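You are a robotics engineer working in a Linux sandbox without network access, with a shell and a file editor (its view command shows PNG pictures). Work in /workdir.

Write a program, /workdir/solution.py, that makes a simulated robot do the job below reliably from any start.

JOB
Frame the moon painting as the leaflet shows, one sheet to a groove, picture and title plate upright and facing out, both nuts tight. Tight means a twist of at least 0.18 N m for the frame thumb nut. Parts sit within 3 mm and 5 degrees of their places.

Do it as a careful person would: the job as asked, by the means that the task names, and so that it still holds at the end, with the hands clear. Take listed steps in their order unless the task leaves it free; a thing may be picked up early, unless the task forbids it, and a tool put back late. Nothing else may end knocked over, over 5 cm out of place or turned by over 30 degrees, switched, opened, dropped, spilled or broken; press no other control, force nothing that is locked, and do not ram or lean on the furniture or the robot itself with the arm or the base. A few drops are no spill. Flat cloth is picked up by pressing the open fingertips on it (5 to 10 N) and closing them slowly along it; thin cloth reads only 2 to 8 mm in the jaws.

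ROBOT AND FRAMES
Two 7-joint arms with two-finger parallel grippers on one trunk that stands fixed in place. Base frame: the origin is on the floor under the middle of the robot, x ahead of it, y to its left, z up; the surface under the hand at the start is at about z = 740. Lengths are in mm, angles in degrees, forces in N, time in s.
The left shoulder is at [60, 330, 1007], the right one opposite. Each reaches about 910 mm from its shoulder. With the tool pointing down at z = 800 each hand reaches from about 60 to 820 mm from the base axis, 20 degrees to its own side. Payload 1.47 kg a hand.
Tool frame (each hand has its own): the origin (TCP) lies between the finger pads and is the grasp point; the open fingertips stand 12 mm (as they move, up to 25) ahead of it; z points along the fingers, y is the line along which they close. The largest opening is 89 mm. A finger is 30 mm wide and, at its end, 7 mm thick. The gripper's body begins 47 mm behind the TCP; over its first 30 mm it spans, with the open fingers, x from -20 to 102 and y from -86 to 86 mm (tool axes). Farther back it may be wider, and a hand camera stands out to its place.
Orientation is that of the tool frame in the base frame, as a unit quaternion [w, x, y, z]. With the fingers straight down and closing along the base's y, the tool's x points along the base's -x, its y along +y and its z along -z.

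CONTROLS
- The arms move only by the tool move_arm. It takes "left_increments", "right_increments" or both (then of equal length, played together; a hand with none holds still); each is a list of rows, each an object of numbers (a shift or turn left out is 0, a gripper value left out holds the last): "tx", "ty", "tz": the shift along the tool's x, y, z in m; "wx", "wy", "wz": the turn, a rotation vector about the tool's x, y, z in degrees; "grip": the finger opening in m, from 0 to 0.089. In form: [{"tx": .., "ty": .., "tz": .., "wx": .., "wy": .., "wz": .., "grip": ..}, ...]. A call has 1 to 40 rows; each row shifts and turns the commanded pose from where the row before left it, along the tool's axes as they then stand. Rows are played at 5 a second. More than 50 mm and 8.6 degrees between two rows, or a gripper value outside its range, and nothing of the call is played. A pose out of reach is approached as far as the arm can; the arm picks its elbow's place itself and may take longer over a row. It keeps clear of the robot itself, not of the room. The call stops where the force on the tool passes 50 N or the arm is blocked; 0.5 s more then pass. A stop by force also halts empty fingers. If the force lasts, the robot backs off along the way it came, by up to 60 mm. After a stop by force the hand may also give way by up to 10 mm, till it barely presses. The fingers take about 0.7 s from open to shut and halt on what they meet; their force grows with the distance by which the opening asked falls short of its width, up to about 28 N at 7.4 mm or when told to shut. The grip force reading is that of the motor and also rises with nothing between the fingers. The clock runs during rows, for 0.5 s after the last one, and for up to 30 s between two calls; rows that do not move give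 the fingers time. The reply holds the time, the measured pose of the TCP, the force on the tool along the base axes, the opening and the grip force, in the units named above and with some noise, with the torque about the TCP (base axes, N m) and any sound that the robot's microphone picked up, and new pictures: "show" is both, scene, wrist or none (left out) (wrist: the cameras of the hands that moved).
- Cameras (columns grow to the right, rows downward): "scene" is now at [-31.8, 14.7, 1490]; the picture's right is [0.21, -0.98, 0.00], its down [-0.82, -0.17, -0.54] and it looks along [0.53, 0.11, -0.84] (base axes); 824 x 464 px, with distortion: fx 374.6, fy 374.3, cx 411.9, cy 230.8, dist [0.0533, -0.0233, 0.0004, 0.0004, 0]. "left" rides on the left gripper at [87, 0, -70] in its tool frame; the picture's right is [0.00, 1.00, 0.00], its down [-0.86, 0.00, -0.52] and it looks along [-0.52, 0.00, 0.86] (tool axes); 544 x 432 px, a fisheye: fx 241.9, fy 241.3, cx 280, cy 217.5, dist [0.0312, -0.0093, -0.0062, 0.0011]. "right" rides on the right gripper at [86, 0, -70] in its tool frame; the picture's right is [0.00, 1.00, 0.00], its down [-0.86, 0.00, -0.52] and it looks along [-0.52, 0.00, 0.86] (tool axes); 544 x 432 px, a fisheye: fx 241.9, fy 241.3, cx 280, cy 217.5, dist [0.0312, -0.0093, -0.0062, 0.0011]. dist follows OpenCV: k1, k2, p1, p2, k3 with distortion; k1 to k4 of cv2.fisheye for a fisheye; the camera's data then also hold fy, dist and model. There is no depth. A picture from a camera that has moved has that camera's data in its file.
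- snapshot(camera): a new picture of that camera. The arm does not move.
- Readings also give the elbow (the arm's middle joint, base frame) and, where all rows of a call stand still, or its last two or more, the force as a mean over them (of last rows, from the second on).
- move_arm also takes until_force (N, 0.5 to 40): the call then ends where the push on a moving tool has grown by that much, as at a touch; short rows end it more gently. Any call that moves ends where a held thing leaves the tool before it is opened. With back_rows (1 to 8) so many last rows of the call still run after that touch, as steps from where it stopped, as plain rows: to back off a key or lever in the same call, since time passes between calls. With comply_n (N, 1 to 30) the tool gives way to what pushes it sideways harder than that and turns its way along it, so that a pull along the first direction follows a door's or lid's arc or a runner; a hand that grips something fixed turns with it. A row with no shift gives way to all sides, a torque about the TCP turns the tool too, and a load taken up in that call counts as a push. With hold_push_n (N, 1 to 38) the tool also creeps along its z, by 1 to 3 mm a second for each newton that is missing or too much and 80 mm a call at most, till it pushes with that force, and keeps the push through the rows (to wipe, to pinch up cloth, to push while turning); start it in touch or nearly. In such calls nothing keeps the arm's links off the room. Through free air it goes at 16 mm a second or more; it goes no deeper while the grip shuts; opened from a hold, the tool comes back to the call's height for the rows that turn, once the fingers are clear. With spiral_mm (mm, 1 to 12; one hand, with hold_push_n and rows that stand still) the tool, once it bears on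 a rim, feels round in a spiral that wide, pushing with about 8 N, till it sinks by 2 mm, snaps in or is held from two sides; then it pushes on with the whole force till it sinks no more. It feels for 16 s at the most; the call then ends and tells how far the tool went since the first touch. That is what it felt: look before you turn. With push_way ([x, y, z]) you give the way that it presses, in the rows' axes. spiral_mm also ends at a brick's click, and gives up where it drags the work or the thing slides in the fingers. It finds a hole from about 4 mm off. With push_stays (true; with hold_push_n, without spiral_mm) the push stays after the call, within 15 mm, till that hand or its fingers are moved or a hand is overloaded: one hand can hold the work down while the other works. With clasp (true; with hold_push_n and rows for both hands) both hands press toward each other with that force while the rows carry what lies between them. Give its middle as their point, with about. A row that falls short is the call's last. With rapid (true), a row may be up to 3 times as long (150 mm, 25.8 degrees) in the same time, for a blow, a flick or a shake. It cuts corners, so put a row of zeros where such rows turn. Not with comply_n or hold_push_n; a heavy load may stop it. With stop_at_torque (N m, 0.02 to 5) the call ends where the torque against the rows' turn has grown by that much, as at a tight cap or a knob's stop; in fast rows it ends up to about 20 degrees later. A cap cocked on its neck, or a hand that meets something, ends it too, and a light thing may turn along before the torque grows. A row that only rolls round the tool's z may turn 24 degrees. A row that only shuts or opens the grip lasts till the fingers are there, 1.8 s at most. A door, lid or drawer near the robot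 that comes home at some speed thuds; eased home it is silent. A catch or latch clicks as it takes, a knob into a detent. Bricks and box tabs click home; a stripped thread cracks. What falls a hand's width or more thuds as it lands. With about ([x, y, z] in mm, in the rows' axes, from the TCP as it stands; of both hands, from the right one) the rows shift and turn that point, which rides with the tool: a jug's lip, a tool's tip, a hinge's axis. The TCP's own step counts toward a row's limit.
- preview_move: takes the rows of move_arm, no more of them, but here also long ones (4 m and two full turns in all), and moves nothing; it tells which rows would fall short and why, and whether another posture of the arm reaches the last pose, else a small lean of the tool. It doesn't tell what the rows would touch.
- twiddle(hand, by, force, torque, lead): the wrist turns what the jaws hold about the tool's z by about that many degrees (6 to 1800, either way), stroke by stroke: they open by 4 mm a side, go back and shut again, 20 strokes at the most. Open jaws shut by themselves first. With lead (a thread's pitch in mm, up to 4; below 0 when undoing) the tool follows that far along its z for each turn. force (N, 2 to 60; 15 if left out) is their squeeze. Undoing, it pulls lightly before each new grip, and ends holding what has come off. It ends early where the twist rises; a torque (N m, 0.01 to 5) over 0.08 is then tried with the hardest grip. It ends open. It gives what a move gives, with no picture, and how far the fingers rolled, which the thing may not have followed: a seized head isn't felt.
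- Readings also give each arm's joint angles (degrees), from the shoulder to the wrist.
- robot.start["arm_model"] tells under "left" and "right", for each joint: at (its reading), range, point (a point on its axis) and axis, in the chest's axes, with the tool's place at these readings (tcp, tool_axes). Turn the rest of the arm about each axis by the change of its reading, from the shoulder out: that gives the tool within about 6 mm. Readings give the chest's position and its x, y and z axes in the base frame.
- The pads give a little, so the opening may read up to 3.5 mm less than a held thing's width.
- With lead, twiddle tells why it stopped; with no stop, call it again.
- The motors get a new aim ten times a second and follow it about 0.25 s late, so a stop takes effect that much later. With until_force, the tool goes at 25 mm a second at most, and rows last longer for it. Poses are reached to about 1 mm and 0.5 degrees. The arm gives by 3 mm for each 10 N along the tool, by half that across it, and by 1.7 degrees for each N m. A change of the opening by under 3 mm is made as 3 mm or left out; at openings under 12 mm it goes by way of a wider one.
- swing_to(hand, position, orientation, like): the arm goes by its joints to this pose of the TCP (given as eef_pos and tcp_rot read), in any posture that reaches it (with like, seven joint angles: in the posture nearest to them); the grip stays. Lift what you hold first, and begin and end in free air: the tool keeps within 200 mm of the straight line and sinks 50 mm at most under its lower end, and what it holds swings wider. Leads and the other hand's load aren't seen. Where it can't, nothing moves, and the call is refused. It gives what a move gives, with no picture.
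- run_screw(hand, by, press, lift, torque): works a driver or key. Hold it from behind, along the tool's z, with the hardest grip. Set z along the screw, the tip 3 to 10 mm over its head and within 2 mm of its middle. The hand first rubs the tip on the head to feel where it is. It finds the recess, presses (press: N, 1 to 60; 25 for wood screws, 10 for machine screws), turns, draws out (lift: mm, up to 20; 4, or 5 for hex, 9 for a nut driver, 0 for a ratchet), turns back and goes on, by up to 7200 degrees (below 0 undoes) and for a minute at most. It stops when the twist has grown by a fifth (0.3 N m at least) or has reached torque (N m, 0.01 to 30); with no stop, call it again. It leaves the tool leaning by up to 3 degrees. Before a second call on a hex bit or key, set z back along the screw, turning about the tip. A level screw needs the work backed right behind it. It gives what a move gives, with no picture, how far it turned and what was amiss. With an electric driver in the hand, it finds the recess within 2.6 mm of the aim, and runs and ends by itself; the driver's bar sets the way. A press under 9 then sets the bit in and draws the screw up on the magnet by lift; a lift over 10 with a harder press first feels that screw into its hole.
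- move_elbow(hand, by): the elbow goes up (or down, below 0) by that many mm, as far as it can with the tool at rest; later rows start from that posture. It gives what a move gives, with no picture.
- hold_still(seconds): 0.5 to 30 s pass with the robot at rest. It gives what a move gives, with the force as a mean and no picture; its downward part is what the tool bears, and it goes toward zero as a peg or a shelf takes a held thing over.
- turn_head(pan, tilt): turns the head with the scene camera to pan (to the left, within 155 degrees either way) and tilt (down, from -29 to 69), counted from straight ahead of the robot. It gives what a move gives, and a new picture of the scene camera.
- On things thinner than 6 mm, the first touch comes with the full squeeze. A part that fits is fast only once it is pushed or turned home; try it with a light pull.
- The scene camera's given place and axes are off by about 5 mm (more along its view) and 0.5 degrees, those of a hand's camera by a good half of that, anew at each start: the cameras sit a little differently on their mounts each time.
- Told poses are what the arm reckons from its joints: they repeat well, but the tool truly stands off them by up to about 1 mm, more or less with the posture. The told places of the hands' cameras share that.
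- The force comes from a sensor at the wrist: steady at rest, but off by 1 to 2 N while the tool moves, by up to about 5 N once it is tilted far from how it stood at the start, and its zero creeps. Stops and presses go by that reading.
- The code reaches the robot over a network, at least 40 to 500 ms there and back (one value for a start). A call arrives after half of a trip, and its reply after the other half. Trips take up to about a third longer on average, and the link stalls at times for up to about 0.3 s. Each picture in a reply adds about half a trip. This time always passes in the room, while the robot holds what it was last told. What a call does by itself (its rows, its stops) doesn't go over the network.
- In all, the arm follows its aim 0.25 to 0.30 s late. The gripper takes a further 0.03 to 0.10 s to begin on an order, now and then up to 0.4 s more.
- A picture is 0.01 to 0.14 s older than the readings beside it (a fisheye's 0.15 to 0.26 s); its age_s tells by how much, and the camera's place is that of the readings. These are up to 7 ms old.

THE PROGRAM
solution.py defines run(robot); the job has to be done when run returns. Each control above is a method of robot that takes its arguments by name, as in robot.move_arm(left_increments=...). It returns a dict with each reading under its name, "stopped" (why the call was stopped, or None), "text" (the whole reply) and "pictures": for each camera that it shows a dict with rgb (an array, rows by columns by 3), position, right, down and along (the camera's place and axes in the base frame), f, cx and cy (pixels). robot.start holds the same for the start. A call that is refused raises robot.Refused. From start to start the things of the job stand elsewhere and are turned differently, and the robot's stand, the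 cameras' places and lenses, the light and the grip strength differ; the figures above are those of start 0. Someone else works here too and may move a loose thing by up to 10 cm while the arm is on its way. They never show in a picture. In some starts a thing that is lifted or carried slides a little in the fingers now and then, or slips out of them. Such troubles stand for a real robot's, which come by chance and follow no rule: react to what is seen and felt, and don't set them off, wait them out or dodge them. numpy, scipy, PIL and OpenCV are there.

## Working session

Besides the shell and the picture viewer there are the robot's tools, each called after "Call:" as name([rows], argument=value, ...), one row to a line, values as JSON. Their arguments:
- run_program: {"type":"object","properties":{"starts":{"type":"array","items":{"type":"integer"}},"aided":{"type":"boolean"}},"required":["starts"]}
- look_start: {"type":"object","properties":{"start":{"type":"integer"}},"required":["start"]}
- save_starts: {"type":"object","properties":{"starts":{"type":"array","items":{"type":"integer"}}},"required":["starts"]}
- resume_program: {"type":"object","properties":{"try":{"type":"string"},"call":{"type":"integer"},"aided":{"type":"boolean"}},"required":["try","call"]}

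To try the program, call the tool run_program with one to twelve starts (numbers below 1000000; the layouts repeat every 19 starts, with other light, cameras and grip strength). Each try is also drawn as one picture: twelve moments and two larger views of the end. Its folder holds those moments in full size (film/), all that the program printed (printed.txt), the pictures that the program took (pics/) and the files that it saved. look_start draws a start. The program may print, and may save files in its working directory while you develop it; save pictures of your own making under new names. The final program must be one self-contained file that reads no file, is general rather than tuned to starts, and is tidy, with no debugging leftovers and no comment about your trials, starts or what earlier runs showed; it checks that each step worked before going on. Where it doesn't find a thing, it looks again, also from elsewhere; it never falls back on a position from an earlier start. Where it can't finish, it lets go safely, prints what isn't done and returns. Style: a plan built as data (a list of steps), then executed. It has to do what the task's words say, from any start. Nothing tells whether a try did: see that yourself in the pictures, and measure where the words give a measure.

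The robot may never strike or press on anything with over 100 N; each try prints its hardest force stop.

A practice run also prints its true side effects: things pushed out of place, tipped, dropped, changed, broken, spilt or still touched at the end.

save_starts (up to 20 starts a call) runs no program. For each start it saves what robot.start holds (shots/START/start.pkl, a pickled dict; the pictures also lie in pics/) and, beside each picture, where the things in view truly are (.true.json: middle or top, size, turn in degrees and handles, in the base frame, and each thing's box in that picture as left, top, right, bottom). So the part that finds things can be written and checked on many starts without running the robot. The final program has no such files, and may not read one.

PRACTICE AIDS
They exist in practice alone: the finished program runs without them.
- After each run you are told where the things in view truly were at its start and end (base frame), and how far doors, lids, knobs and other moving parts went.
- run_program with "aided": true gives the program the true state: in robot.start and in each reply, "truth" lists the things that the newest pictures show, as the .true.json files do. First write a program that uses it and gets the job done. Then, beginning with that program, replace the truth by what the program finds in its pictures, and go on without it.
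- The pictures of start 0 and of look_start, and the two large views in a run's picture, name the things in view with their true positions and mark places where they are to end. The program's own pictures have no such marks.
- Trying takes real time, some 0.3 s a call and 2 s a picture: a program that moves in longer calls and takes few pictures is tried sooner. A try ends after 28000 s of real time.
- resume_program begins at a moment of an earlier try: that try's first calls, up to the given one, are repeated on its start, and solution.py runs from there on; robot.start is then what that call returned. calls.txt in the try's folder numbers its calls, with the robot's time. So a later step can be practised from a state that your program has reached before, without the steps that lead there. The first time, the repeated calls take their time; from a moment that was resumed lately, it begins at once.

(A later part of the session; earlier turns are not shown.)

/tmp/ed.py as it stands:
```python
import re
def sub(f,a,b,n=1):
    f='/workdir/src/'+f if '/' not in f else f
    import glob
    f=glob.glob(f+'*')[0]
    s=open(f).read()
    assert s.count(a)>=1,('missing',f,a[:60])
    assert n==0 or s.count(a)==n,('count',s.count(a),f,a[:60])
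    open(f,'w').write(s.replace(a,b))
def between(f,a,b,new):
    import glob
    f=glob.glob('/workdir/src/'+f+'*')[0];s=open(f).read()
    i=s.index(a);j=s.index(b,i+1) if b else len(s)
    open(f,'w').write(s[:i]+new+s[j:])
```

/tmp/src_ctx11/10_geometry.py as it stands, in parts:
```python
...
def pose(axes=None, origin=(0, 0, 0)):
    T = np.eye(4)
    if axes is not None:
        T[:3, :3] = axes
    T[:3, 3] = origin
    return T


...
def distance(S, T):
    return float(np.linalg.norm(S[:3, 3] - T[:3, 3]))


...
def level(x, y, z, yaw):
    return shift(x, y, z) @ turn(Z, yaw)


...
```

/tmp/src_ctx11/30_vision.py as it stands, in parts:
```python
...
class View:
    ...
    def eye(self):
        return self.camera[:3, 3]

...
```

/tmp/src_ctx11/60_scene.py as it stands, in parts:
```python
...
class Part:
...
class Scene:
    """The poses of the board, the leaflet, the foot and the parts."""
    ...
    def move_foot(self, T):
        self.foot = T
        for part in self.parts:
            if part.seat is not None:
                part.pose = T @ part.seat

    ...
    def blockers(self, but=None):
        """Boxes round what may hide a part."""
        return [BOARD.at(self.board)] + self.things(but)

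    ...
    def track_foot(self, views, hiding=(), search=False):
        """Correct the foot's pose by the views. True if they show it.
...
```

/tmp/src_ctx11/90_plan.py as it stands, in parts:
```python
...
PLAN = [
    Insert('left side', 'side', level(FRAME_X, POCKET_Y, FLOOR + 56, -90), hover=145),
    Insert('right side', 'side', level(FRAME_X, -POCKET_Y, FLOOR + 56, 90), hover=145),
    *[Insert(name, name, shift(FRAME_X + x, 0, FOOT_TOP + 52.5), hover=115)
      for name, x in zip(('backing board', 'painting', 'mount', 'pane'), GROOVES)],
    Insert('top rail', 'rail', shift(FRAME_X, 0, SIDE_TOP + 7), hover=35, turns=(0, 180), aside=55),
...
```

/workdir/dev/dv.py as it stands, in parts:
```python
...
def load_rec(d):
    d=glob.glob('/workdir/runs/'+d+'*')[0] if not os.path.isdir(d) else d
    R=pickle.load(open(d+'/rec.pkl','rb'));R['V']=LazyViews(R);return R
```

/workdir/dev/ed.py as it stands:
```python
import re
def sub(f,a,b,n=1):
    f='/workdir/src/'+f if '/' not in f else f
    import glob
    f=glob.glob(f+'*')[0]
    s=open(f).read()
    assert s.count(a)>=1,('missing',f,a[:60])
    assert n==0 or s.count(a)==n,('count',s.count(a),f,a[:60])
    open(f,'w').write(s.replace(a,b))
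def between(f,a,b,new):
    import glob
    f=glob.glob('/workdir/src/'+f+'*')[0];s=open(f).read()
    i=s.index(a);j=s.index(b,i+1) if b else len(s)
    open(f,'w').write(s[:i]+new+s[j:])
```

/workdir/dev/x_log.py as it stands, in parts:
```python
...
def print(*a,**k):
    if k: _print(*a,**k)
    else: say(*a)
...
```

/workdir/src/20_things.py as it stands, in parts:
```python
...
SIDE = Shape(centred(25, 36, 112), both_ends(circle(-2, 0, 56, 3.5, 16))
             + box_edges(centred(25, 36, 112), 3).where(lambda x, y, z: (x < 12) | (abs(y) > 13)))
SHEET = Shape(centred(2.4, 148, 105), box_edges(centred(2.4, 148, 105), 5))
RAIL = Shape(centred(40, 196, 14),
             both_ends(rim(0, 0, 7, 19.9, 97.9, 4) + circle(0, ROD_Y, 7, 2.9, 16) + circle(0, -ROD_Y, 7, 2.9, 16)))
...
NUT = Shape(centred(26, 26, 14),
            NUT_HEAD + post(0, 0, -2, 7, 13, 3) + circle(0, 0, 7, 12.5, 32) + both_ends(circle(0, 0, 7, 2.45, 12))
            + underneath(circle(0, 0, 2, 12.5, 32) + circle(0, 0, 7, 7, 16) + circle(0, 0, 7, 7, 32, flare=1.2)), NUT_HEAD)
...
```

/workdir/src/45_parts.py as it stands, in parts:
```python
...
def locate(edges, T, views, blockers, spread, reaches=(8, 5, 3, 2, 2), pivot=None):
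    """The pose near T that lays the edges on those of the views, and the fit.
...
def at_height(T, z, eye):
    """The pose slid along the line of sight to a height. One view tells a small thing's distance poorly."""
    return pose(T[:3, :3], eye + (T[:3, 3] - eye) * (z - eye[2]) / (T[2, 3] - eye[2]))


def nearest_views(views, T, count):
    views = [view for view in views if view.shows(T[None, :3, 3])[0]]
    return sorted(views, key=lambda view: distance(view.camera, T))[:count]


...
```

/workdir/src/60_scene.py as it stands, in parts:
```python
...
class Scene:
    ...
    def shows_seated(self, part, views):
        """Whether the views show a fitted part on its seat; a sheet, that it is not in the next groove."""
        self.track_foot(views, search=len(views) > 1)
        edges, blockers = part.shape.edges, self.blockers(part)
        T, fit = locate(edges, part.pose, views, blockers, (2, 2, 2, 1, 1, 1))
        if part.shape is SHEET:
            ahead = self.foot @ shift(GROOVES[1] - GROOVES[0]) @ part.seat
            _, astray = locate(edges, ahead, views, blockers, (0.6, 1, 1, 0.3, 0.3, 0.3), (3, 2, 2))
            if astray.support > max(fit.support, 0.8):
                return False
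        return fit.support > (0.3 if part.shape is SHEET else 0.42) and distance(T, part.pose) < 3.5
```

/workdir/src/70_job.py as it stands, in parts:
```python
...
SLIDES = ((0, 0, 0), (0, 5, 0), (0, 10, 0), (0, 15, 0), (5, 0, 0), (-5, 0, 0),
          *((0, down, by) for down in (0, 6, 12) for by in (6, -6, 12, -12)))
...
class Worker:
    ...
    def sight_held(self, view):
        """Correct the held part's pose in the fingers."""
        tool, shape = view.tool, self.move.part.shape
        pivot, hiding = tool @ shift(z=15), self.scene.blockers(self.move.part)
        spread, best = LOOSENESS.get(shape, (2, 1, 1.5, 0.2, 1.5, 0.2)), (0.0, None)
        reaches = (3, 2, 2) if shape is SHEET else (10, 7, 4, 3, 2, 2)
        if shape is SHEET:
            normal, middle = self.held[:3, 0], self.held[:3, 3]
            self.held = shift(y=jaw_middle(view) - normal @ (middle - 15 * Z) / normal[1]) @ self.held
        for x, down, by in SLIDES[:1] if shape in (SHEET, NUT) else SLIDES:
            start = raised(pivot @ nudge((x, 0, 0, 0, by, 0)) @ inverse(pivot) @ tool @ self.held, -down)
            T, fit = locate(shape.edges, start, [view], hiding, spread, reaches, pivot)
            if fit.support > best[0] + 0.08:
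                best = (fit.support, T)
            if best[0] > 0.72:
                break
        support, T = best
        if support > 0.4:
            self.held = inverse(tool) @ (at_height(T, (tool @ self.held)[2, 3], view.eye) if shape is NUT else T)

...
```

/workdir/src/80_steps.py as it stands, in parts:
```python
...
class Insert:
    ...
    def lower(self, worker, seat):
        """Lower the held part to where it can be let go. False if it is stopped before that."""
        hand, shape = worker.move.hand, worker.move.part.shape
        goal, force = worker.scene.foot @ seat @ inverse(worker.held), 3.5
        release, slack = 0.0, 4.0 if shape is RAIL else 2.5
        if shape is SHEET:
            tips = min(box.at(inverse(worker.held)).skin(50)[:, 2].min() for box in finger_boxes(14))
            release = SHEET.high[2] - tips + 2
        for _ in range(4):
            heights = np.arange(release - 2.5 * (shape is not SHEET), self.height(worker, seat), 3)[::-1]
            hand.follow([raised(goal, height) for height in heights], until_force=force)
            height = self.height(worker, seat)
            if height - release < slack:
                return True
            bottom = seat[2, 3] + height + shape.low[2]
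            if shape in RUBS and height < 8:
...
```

```bash
cd /workdir; for f in runs/03[678]*/log.txt runs/041*/log.txt; do awk -v f=$(dirname $f) '/TAKE/{p=$3;last=""} / shows_seated /{if($1!=last)print f,p,$0; last=$1}' $f; done | python3 -c "
import sys,re,numpy as np,collections
C=collections.defaultdict(list)
for l in sys.stdin:
    p=l.split()[1];s=float(re.search(r'sup (\S+)',l)[1]);multi=',' in re.search(r'v \[[^\]]*\]',l)[0]
    C[p,multi].append((s,l.split()[0][5:].replace('start','')))
for k in sorted(C): print(k,len(C[k]),sorted(C[k])[:9],'median',np.median([c[0] for c in C[k]]))"; grep -h "LOWER nut" runs/03[5678]*/log.txt runs/041_start{79,8[1-6],88,89,90}/log.txt | sed -E 's/.*LOWER nut (\S+).* at \[ *\S+ +\S+ +([-0-9.]+) *\].*/\1 \2/' | sort -k2 -n | awk '{printf "%s%s ", substr($1,1,1),$2}'
```

```text
('backing', False) 36 [(0.48, '036_64'), (0.75, '041_79'), (0.84, '041_90'), (0.89, '036_62'), (0.89, '038_77'), (0.94, '041_84'), (0.96, '038_69'), (0.96, '038_73'), (0.97, '041_89')] median 1.0
('mount', False) 35 [(0.3, '041_80'), (0.5, '036_66'), (0.54, '041_85'), (0.62, '036_62'), (0.66, '036_65'), (0.79, '041_90'), (0.8, '038_70'), (0.82, '041_79'), (0.88, '038_69')] median 1.0
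('mount', True) 1 [(0.3, '041_80')] median 0.3
('nut', False) 138 [(0.16, '041_87'), (0.26, '041_87'), (0.5, '041_87'), (0.55, '041_87'), (0.61, '036_63'), (0.61, '041_88'), (0.64, '036_66'), (0.65, '036_57'), (0.66, '036_57')] median 0.85
('nut', True) 2 [(0.1, '041_87'), (0.2, '041_87')] median 0.15000000000000002
('painting', False) 36 [(0.44, '041_80'), (0.5, '036_63'), (0.5, '036_66'), (0.5, '041_88'), (0.52, '041_79'), (0.57, '038_70'), (0.66, '038_78'), (0.71, '038_73'), (0.82, '036_65')] median 1.0
('pane', False) 34 [(0.16, '041_80'), (0.53, '036_60'), (0.56, '041_83'), (0.59, '036_55'), (0.64, '036_64'), (0.83, '038_69'), (0.85, '036_61'), (0.85, '036_66'), (0.88, '038_70')] median 0.98
('pane', True) 1 [(0.25, '041_80')] median 0.25
('plate', False) 30 [(0.85, '036_58'), (0.86, '041_88'), (0.9, '038_78'), (0.94, '041_79'), (0.94, '041_83'), (0.96, '036_60'), (0.97, '036_64'), (0.98, '038_68'), (0.98, '041_86')] median 1.0
('rail', False) 33 [(0.77, '036_56'), (0.82, '038_75'), (0.83, '036_63'), (0.83, '041_89'), (0.84, '036_58'), (0.84, '038_70'), (0.84, '041_87'), (0.85, '038_68'), (0.85, '038_71')] median 0.89
('side', False) 72 [(0.75, '036_56'), (0.75, '041_89'), (0.76, '036_63'), (0.77, '041_88'), (0.78, '041_83'), (0.78, '041_88'), (0.79, '038_70'), (0.8, '036_63'), (0.8, '038_68')] median 0.885
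T-0.6 T-0.6 T-0.5 T-0.3 T-0.1 T0.2 T0.2 T0.2 T0.3 T0.4 T0.5 T0.5 T0.6 T0.6 T0.6 T0.6 T0.6 T0.6 T0.7 T0.7 T0.7 T0.8 T0.8 T0.8 T0.8 T0.9 T0.9 T0.9 T0.9 T0.9 T0.9 T0.9 T1. T1. T1. T1. T1.1 T1.1 T1.1 T1.1 T1.1 T1.1 T1.1 T1.1 T1.1 T1.1 T1.1 T1.1 T1.1 T1.1 T1.2 T1.2 T1.2 T1.2 T1.3 T1.3 T1.3 T1.3 T1.4 T1.4 T1.5 T1.5 T1.5 T1.5 T1.8 T1.9 F4.1 F4.3 F4.5 F4.5 F4.5 F4.6 F4.6 F4.7 F4.7 F4.8 F4.8 F4.9 F4.9 F5. F5. F5. F5. F5.3 F5.3 F5.4 F5.5 F5.5 F5.5 F5.6 F5.6 F5.7 F5.8 F5.8 F5.8 F5.8 F5.8 F5.8 F5.8 F5.9 F6. F6. F6.1 F6.1 F6.1 F6.2 F6.2 F6.2 F6.3 F6.6 
```

```bash
cd /workdir; cat > /tmp/e1.py <<'EOF'
exec(open('/workdir/dev/ed.py').read())
sub('80',"release = SHEET.high[2] - tips + 2","release = SHEET.high[2] - tips + 6      # the fingers stay clear of the other sheets")
sub('80',"release, slack = 0.0, 4.0 if shape is RAIL else 2.5","release, slack = 0.0, {RAIL: 4.0, NUT: 3.0}.get(shape, 2.5)")
sub('45','''def nearest_views(''','''def slid_from(before, T, eye):
    """The pose on the line of sight to T that is as high as before, or else right under that."""
    T = at_height(T, before[2, 3], eye)
    now, then = (np.hypot(*(P[:2, 3] - eye[:2])) for P in (T, before))
    return T if abs(then - now) < 2.8 else pose(T[:3, :3], eye + (T[:3, 3] - eye) * (then - 0.7) / now)


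def nearest_views(''')
sub('70',"SLIDES[:1] if shape in (SHEET, NUT) else SLIDES:","SLIDES[:{SHEET: 1, NUT: 3}.get(shape)]:")
sub('70',"(at_height(T, (tool @ self.held)[2, 3], view.eye) if shape is NUT else T)","(slid_from(tool @ self.held, T, view.eye) if shape is NUT else T)")
sub('60',"return fit.support > (0.3 if part.shape is SHEET else 0.42) and","return fit.support > 0.42 and")
EOF
python3 /tmp/e1.py; cd dev; cat > t_sides.py <<'EOF'
from dv import *
import re
for run in sys.argv[1:]:
    d=glob.glob('/workdir/runs/'+run+'*')[0];R=load_rec(d);V=R['V']
    ns=[n for n,p in enumerate(R['pics']) if p['why']=='look_round'][12:]
    starts=[n for n in ns if n-1 not in ns][:3]
    for n in starts:
        views=[V[k] for k in range(n,n+12) if k in ns]
        tr={(t['name'],tuple(t['centre'])):t for v in views for t in v.truth};f=[t for t in tr.values() if 'foot' in t['name']][0]
        sc=Scene(R['board']);sc.move_foot(level(*f['centre'][:2],R['board'][2,3],f['yaw']+90))
        for st in PLAN[:7]:
            T=sc.foot@st.seat
            if st.name=='side' or any(np.linalg.norm(T[:3,3]-t['centre'])<5 and 'foot' not in t['name'] for t in tr.values()):
                p=Part(st.name,{'side':SIDE,'rail':RAIL}.get(st.name,SHEET),T);p.seat=st.seat;sc.parts.append(p)
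        sc.track_foot(views);out=[]
        for p in sc.parts[:2]:
            there=any(np.linalg.norm(p.pose[:3,3]-t['centre'])<5 and 'side' in t['name'] for t in tr.values())
            T,fit=locate(SIDE.edges,p.pose,nearest_views(views,p.pose,6),sc.blockers(p),(2,2,2,1,1,1));out.append('%s %.2f n%d d%.1f'%(there,fit.support,fit.count,distance(T,p.pose)))
        print(run,n,len(sc.parts),out,flush=True)
EOF
python3 t_sides.py 041_start79 041_start80 041_start81 041_start82 041_start83 > /tmp/a.txt 2>&1 & python3 t_sides.py 041_start84 041_start87 041_start88 038_start68 038_start69 038_start72 038_start74; wait; cat /tmp/a.txt
```

```text
041_start84 22 2 ['True 0.90 n573 d1.3', 'False 0.24 n582 d0.6']
041_start84 48 3 ['True 0.94 n509 d1.2', 'True 0.92 n547 d1.0']
041_start84 75 5 ['True 0.90 n509 d1.4', 'True 0.93 n548 d0.8']
041_start87 22 2 ['True 0.90 n582 d1.2', 'True 0.83 n574 d0.6']
041_start87 78 7 ['True 0.94 n227 d0.7', 'True 0.85 n248 d0.8']
041_start87 128 7 ['True 0.89 n226 d0.5', 'True 0.92 n247 d1.1']
041_start88 46 7 ['True 0.88 n214 d1.3', 'True 0.79 n208 d0.5']
041_start88 66 7 ['True 0.95 n212 d0.7', 'True 0.82 n212 d0.1']
041_start88 80 7 ['True 0.96 n213 d0.6', 'True 0.85 n211 d0.5']
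038_start68 19 2 ['True 0.83 n583 d0.9', 'False 0.22 n576 d0.9']
038_start68 54 6 ['True 0.84 n498 d1.2', 'True 0.85 n522 d0.9']
038_start68 72 7 ['True 0.85 n216 d0.8', 'True 0.88 n243 d0.7']
038_start69 39 6 ['True 0.93 n501 d1.1', 'True 0.87 n491 d1.4']
038_start69 57 7 ['True 0.96 n216 d0.9', 'True 0.89 n203 d1.1']
038_start69 75 7 ['True 0.96 n215 d1.1', 'True 0.90 n205 d1.2']
038_start72 37 4 ['True 0.78 n502 d1.0', 'True 0.79 n533 d1.1']
038_start72 68 4 ['True 0.78 n502 d0.9', 'True 0.75 n532 d0.7']
038_start72 99 4 ['True 0.79 n502 d1.0', 'True 0.77 n536 d1.0']
038_start74 60 7 ['True 0.88 n239 d0.3', 'True 0.84 n239 d0.1']
041_start79 39 6 ['True 0.90 n499 d1.0', 'True 0.82 n490 d0.4']
041_start80 45 2 ['False 0.30 n572 d1.3', 'False 0.26 n580 d0.3']
041_start80 73 2 ['False 0.35 n574 d0.6', 'False 0.25 n583 d0.6']
041_start80 101 2 ['False 0.32 n569 d0.7', 'False 0.24 n579 d0.7']
041_start81 18 2 ['True 0.91 n587 d1.2', 'False 0.22 n585 d0.7']
041_start81 36 2 ['True 0.93 n585 d0.9', 'True 0.88 n581 d0.8']
041_start81 71 3 ['True 0.95 n548 d1.3', 'True 0.89 n517 d1.3']
041_start82 18 2 ['True 0.90 n502 d0.8', 'False 0.22 n570 d1.3']
041_start82 32 2 ['True 0.88 n497 d0.9', 'False 0.23 n569 d0.8']
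041_start82 58 4 ['True 0.89 n417 d0.8', 'True 0.88 n491 d0.9']
041_start83 37 3 ['True 0.86 n491 d1.3', 'True 0.90 n488 d0.2']
041_start83 88 7 ['True 0.77 n217 d0.7', 'True 0.79 n211 d0.9']
```

```bash
cd /workdir && wc -l src/* && cat src/00_head* src/60_scene* 
```

```text
    10 src/00_head.py
   168 src/10_geometry.py
   151 src/20_things.py
    31 src/25_gripper.py
   158 src/30_vision.py
    53 src/35_board.py
   112 src/40_search.py
   101 src/45_parts.py
   145 src/47_flats.py
   239 src/50_hand.py
   127 src/55_grasps.py
   296 src/60_scene.py
   414 src/70_job.py
   205 src/80_steps.py
    46 src/90_plan.py
  2256 total
"""Frame the moon painting as the leaflet shows."""

import functools
import itertools

import cv2
import numpy as np
from scipy import ndimage
from scipy.spatial.transform import Rotation

# ---------------------------------------------------------------- what is where

class Missed(Trouble):
    """A part is not where it was thought to be."""

    def __init__(self, part, how='is not where it was'):
        super().__init__(f'the {part.name} {how}')
        self.part = part


class Part:
    def __init__(self, name, shape, T):
        self.name, self.shape, self.pose = name, shape, T
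        self.left_at = T            # where a hand last had it
        self.seat = None            # its pose on the foot, once it is fitted
        self.stand = None           # the stand in which a sheet or the plate waits
        self.sure = True            # whether it has been seen well enough to be taken
        self.tight = False

    @property
    def box(self):
        return self.shape.at(self.pose)

    @property
    def gripped_pose(self):
        """Its pose once the fingers close. What leans in a stand is set straight by them."""
        return straightened(self.shape, self.pose) if self.stand and self.ready else self.pose

    @property
    def ready(self):
        """Whether it may be fitted as it is. A sheet or the plate has to stand upright first."""
        return self.shape not in STANDS or tilt(self.pose) < 20


LOOSE = (('rail', RAIL, walnut, 1, Box((-200, -440, 0), (200, 440, 20))),
         ('side', SIDE, walnut, 2, Box((-200, -440, 0), (300, 440, 62))),
         ('nut', NUT, brass, 2, Box((-200, -440, -8), (200, 440, 40))),
         ('plate', PLATE, brass, 1, Box((-200, -440, -12), (200, 440, 44))))
# What shows which way up a part is, and how much of that is enough.
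SIGNS = {'painting': (sky, 0.2), 'plate': (lettering, 0.03)}


class Scene:
    """The poses of the board, the leaflet, the foot and the parts."""

    def __init__(self, board):
        self.board, self.foot, self.leaflet = board, board @ FOOT_ON_BOARD, None
        self.slots = {stand: board @ stand.T for stands in STANDS.values() for stand in stands}
        self.parts, self.lost = [], []

    def lose(self, part):
        """Strike a part off until it is found again."""
        self.parts.remove(part)
        part.seat, part.stand, part.sure, part.tight = None, None, False, False
        if part.shape is SHEET:
            self.lost.append(part)

    def free(self, name):
        return [part for part in self.parts if part.name == name and part.seat is None]

    def fitted(self, seat):
        """The part that sits on this seat, or None."""
        return next((part for part in self.parts if part.seat is not None and offset(part.seat, seat) < 2
                     and abs((part.seat - seat)[2, 3]) < 7), None)

    def move_foot(self, T):
        self.foot = T
        for part in self.parts:
            if part.seat is not None:
                part.pose = T @ part.seat

    def grounds(self):
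        return [BOARD.at(self.board), Box((-600, -1000, -200), (600, 1000, BOARD.low[2]), self.board)]

    def behind_leaflet(self):
        return [] if self.leaflet is None else [Box(LEAFLET.low, LEAFLET.high + 60 * X, self.leaflet @ LEAFLET.T)]

    def things(self, but=None):
        """Boxes round all that stands on the board."""
        return ([box.at(self.board) for box in FIXTURES] + [box.at(self.foot) for box in (FOOT, *RODS)]
                + [part.box for part in self.parts if part is not but])

    def blockers(self, but=None):
        """Boxes round what may hide a part."""
        return [BOARD.at(self.board)] + self.things(but)

    def obstacles(self, but=None):
        standing = [part.box.grown(4) for part in self.parts if part is not but and part.shape is SHEET and part.seat is None]
        return self.things(but) + standing + self.behind_leaflet()

    def airspace(self):
        """The room over the board in which a loose part may turn up."""
        return [Box(BOARD.low, BOARD.high + 108 * Z, self.board)]

    # Finding the sheets and the plate

    def locate_stand(self, stand, views, hiding):
        """Correct the pose of a stand's slot by the views."""
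        blockers = self.things()[len(FIXTURES):] + hiding
        T, fit = locate(stand.edges, self.slots[stand], views, blockers, (2, 2, 0.5, 0.1, 0.1, 0.3), (5, 3, 2, 2))
        if fit.support > 0.5 and fit.count > 30:
            self.slots[stand] = T

    def set_in(self, stand, shape, T):
        """The pose next to T in which a flat thing stands straight in a stand."""
        local = inverse(self.slots[stand]) @ T
        axes = local[:3, :3].round()
        return self.slots[stand] @ pose(axes, (0, local[1, 3], np.abs(axes[2]) @ shape.half))

    def stand_of(self, shape, T):
        """The stand in which a thing at this pose stands, or None."""
        for stand in STANDS.get(shape, ()):
            slot = self.slots[stand]
            if abs(T[:3, 0] @ slot[:3, 0]) > 0.96 and np.abs(T[:3, :3].T @ slot[:3, 1]).max() > 0.998:
                off = (straightened(shape, T) - self.set_in(stand, shape, T))[:3, 3]
                if offset(T, slot) < 25 and np.hypot(*off[:2]) < 4.5 and abs(off[2]) < 3:
                    return stand
        return None

    def find_standing(self, views, overview):
        """Enter the sheets and the plate, which wait in their stands."""
        edges = BOARD.edges + FOOT.edges.at(inverse(self.board) @ self.foot)
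        seen, _ = locate(edges, self.board, [overview], [], (5, 5, 5, 0.3, 0.3, 0.5), (9, 6, 4, 3, 2))
        for shape, stands in STANDS.items():
            faces = [seen @ raised(stand.T, shape.high[2]) for stand in stands]
            names = sheet_names(overview, faces, seen) if shape is SHEET else ['plate']
            for name, face, stand in zip(names, faces, stands):
                part = Part(name, shape, raised(self.slots[stand], shape.high[2]))
                part.stand = stand
                part.sure = name not in SIGNS or name == 'painting' and sky(overview, face, seen) > SIGNS[name][1]
                self.parts.append(part)
        for part in self.parts:
            near = nearest_views(views, part.pose, 8)
            self.locate_stand(part.stand, near, [])
            part.pose, _ = self.in_stand(part, near)

    def in_stand(self, part, views):
        """The pose of a sheet or the plate that leans in its stand, and the support."""
        straight = self.set_in(part.stand, part.shape, part.pose)
        base = level(*straight[:2, 3], lowest(part.shape, straight), heading(self.board[:3, 0]))
        fits = [locate(part.shape.edges, base @ turn(Y, leaning) @ inverse(base) @ straight, views, self.blockers(part),
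                       (0.8, 2, 0.7, 0.1, 3, 0.5), pivot=base) for leaning in (-4.5, 0, 4.5)]
        T, fit = max(fits, key=lambda entry: entry[1].support)
        return T, fit.support

    def find_flat(self, part, views, scatters=()):
        """Look for a sheet or the plate near its pose, and as far as the scatters go. True if it is found."""
        shape, floor, best = part.shape, self.board[2, 3], 0.62
        tall = [box for box in self.things(part) if box.middle[2, 3] > floor + 20] + self.behind_leaflet()
        low = [BOARD.at(self.board), FOOT.at(self.foot)] + [other.box for other in self.parts if other.shape is RAIL]
        glass, found = part.name == 'pane', None
        search = (GlassSearch if glass else OutlineSearch)(views, self.board, tall, low, [FOOT.at(self.foot)])
        stood = [raised(self.slots[stand], shape.high[2]) for stand in STANDS[shape] if offset(self.slots[stand], part.pose) < 40]
        for rough in search.guesses(shape, [part.pose, *stood], floor, scatters):
            T, fit = locate(shape.edges, rough, views, self.blockers(part), (3, 3, 3, 4, 4, 4), (4, 3, 2, 2))
            merit = fit.support * fit.count / (fit.count + 20)
            if glass:
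                merit += search.contrast(shape, T[None], 2.5)[0] - 0.08
            taken = any(distance(T, other.pose) < 5 for other in self.parts if other is not part)
            taken |= clearance([T], [shape], search.known)[0] < -7
            if merit > best and not taken and floor + BOARD.low[2] - 3 < lowest(shape, T) < floor + ROD_TOP:
                best, found = merit, T
        if found is not None:
            part.pose, part.stand = found, self.stand_of(shape, found)
        return found is not None

    def find_lost(self, views):
        """Enter the sheets that have fallen. Gives the names of those not found."""
        for part in list(self.lost):
            part.pose = part.left_at
            near = nearest_views(views, levelled(part.pose, self.board[2, 3]), len(views) // 2)
            if self.find_flat(part, near, (25, 25, 40, 40, 60, 60, 90, 90, 130, 130)):
                self.lost.remove(part)
                self.parts.append(part)
        return [part.name for part in self.lost]

    def orient_flat(self, part, views):
        """Turn a flat part's frame so that its face is at -x and its top at +z. Plain sheets go any way."""
        if part.name in SIGNS:
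            part.pose = face_up(part.pose, *SIGNS[part.name], views, self.blockers(part), self.board)
        else:
            part.pose = part.pose @ turn(X, 180 * (part.pose[2, 2] < 0))
            part.pose = part.pose @ turn(Z, 180 * (part.pose[:3, 0] @ self.board[:3, 0] < 0))

    # Finding the other parts

    def find_loose(self, views):
        """Enter the parts that are found by their colour and not yet fitted. Gives the names of those not found."""
        missing = []
        self.parts = [part for part in self.parts if part.seat is not None or part.stand or part.shape is SHEET]
        for name, shape, colour, count, region in LOOSE:
            for _ in range(count - sum(part.name == name for part in self.parts)):
                found = self.find_coloured(name, shape, colour, views, region.at(self.board))
                if found is None:
                    missing.append(name)
                    break
                self.parts.append(found)
        for part in self.parts:
            if part.seat is None and not part.stand and part.shape is not SHEET:
                self.orient(part, views)
                on_board = BOARD.at(self.board).gap(part.pose[:3, 3] - (part.shape.high[2] + 5) * Z) < -2
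                part.sure &= tilt(part.pose) < 3 and on_board and part.shape is not PLATE
        return missing

    def find_coloured(self, name, shape, colour, views, region):
        """A part in the region that has the shape and the colour, and is not yet entered. None if there is none."""
        known = [box.grown(2) for box in self.things()]
        if colour is brass:
            del known[:len(FIXTURES) + 1]       # the stands and the foot are not of that colour, and may bear the part
        search, best, found = Search(views, colour, self.board, known, self.behind_leaflet()), 0.95, None
        for contrast, rough in itertools.islice(search.rough_poses(shape, region), 8):
            if contrast > 0.2:
                T, support = pin_down(shape, rough, nearest_views(views, rough, 6), self.blockers(), self.board)
                merit = support + search.contrast(shape, T[None], 2.5)[0]
                if any(box.gap(T[:3, 3]) < 6 for box in self.behind_leaflet()):
                    continue        # it is only printed there
                if merit > best:
                    best, found = merit, Part(name, shape, T)
                if merit > 1.2 and support > 0.75:
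                    break
        return found

    def orient(self, part, views, like=None):
        """Turn a part's frame to where its features are: a face, grooves, or a top like that of an earlier pose."""
        if part.shape in STANDS:
            self.orient_flat(part, views)
        elif part.shape is not NUT:
            top, outward = part.pose[:3, 2], part.pose[:3, 3] - self.board[:3, 3]
            upward = like[:3, 2] if like is not None and part.shape is SIDE else Z if abs(top[2]) > 0.2 else outward
            part.pose = part.pose @ turn(X, 180 * (top @ upward < 0))
        if part.shape is SIDE:
            ahead, behind = (ribbing(views, part.pose, face, self.blockers(part)) for face in (1, -1))
            part.sure = ahead is not None or behind is not None
            if (0.04 if ahead is None else ahead) < (0.04 if behind is None else behind):
                part.pose = part.pose @ turn(Z, 180)

    def find_near(self, part, views):
        """Look for a part near its pose, and see which way up it is. True if it is found."""
        before = part.pose
        found = part.shape in STANDS and self.find_flat(part, views)
        if not found and part.shape is not SHEET:
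            colour = next(colour for name, _, colour, _, _ in LOOSE if name == part.name)
            self.parts.remove(part)
            seen = self.find_coloured(part.name, part.shape, colour, views, centred(70, 70, 40).at(shift(*before[:3, 3])))
            T, support = (seen.pose, 1) if seen else pin_down(part.shape, before, views, self.blockers(), self.board)
            self.parts.append(part)
            if found := support > 0.65:
                part.pose, part.stand = T, self.stand_of(part.shape, T)
        if found:
            self.orient(part, views, before)
        return found

    # The frame

    def track_foot(self, views, hiding=(), search=False):
        """Correct the foot's pose by the views. True if they show it.

        hiding are boxes round what a hand puts in the way. With search it is also looked for farther off.
        """
        fitted = [part for part in self.parts if part.seat is not None]
        edges = sum((RAIL.edges.at(part.seat) for part in fitted if part.shape is RAIL), FRAME_EDGES)
        start = levelled(self.foot, self.board[2, 3])

        def fit_from(T, stages):
            for reaches in stages:
                blockers = [part.shape.at(raised(T @ part.seat, -1.5)) for part in fitted] + list(hiding)
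                T, fit = locate(edges, T, views, blockers, (3, 3, 0.5, 0.1, 0.1, 2), reaches)
            return fit.support - 5 / max(fit.count, 1), T

        support, T = fit_from(start, [(5, 3, 2, 2)])
        if support < 0.82:
            pivot = pose(None, views[0].tool[:3, 3])
            turned = [fit_from(pivot @ turn(Z, yaw) @ inverse(pivot) @ T, [(5, 3, 2, 2)]) for yaw in (2, -2, 4, -4)]
            support, T = max([(support + 0.03, T), *turned], key=lambda entry: entry[0])
        if support < 0.45 and search:
            places = grid(np.arange(-100, 101, 10), np.arange(-100, 101, 10), [0], np.arange(-30, 31, 10))
            poses = start @ [level(*where) for where in places.reshape(-1, 4)]
            rough = Search(views, walnut, self.board, hiding).climb(FOOT, poses, vec(5, 5, 0, 0, 0, 3), 8)[1]
            support, T = fit_from(rough, [(12, 8, 5, 3), (5, 3, 2, 2)])
        if support > 0.45:
            self.move_foot(T)
        return support > 0.45

    def shows_seated(self, part, views):
        """Whether the views show a fitted part on its seat; a sheet, that it is not in the next groove."""
        self.track_foot(views, search=len(views) > 1)
        edges, blockers = part.shape.edges, self.blockers(part)
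        T, fit = locate(edges, part.pose, views, blockers, (2, 2, 2, 1, 1, 1))
        if part.shape is SHEET:
            ahead = self.foot @ shift(GROOVES[1] - GROOVES[0]) @ part.seat
            _, astray = locate(edges, ahead, views, blockers, (0.6, 1, 1, 0.3, 0.3, 0.3), (3, 2, 2))
            if astray.support > max(fit.support, 0.8):
                return False
        return fit.support > 0.42 and distance(T, part.pose) < 3.5
```

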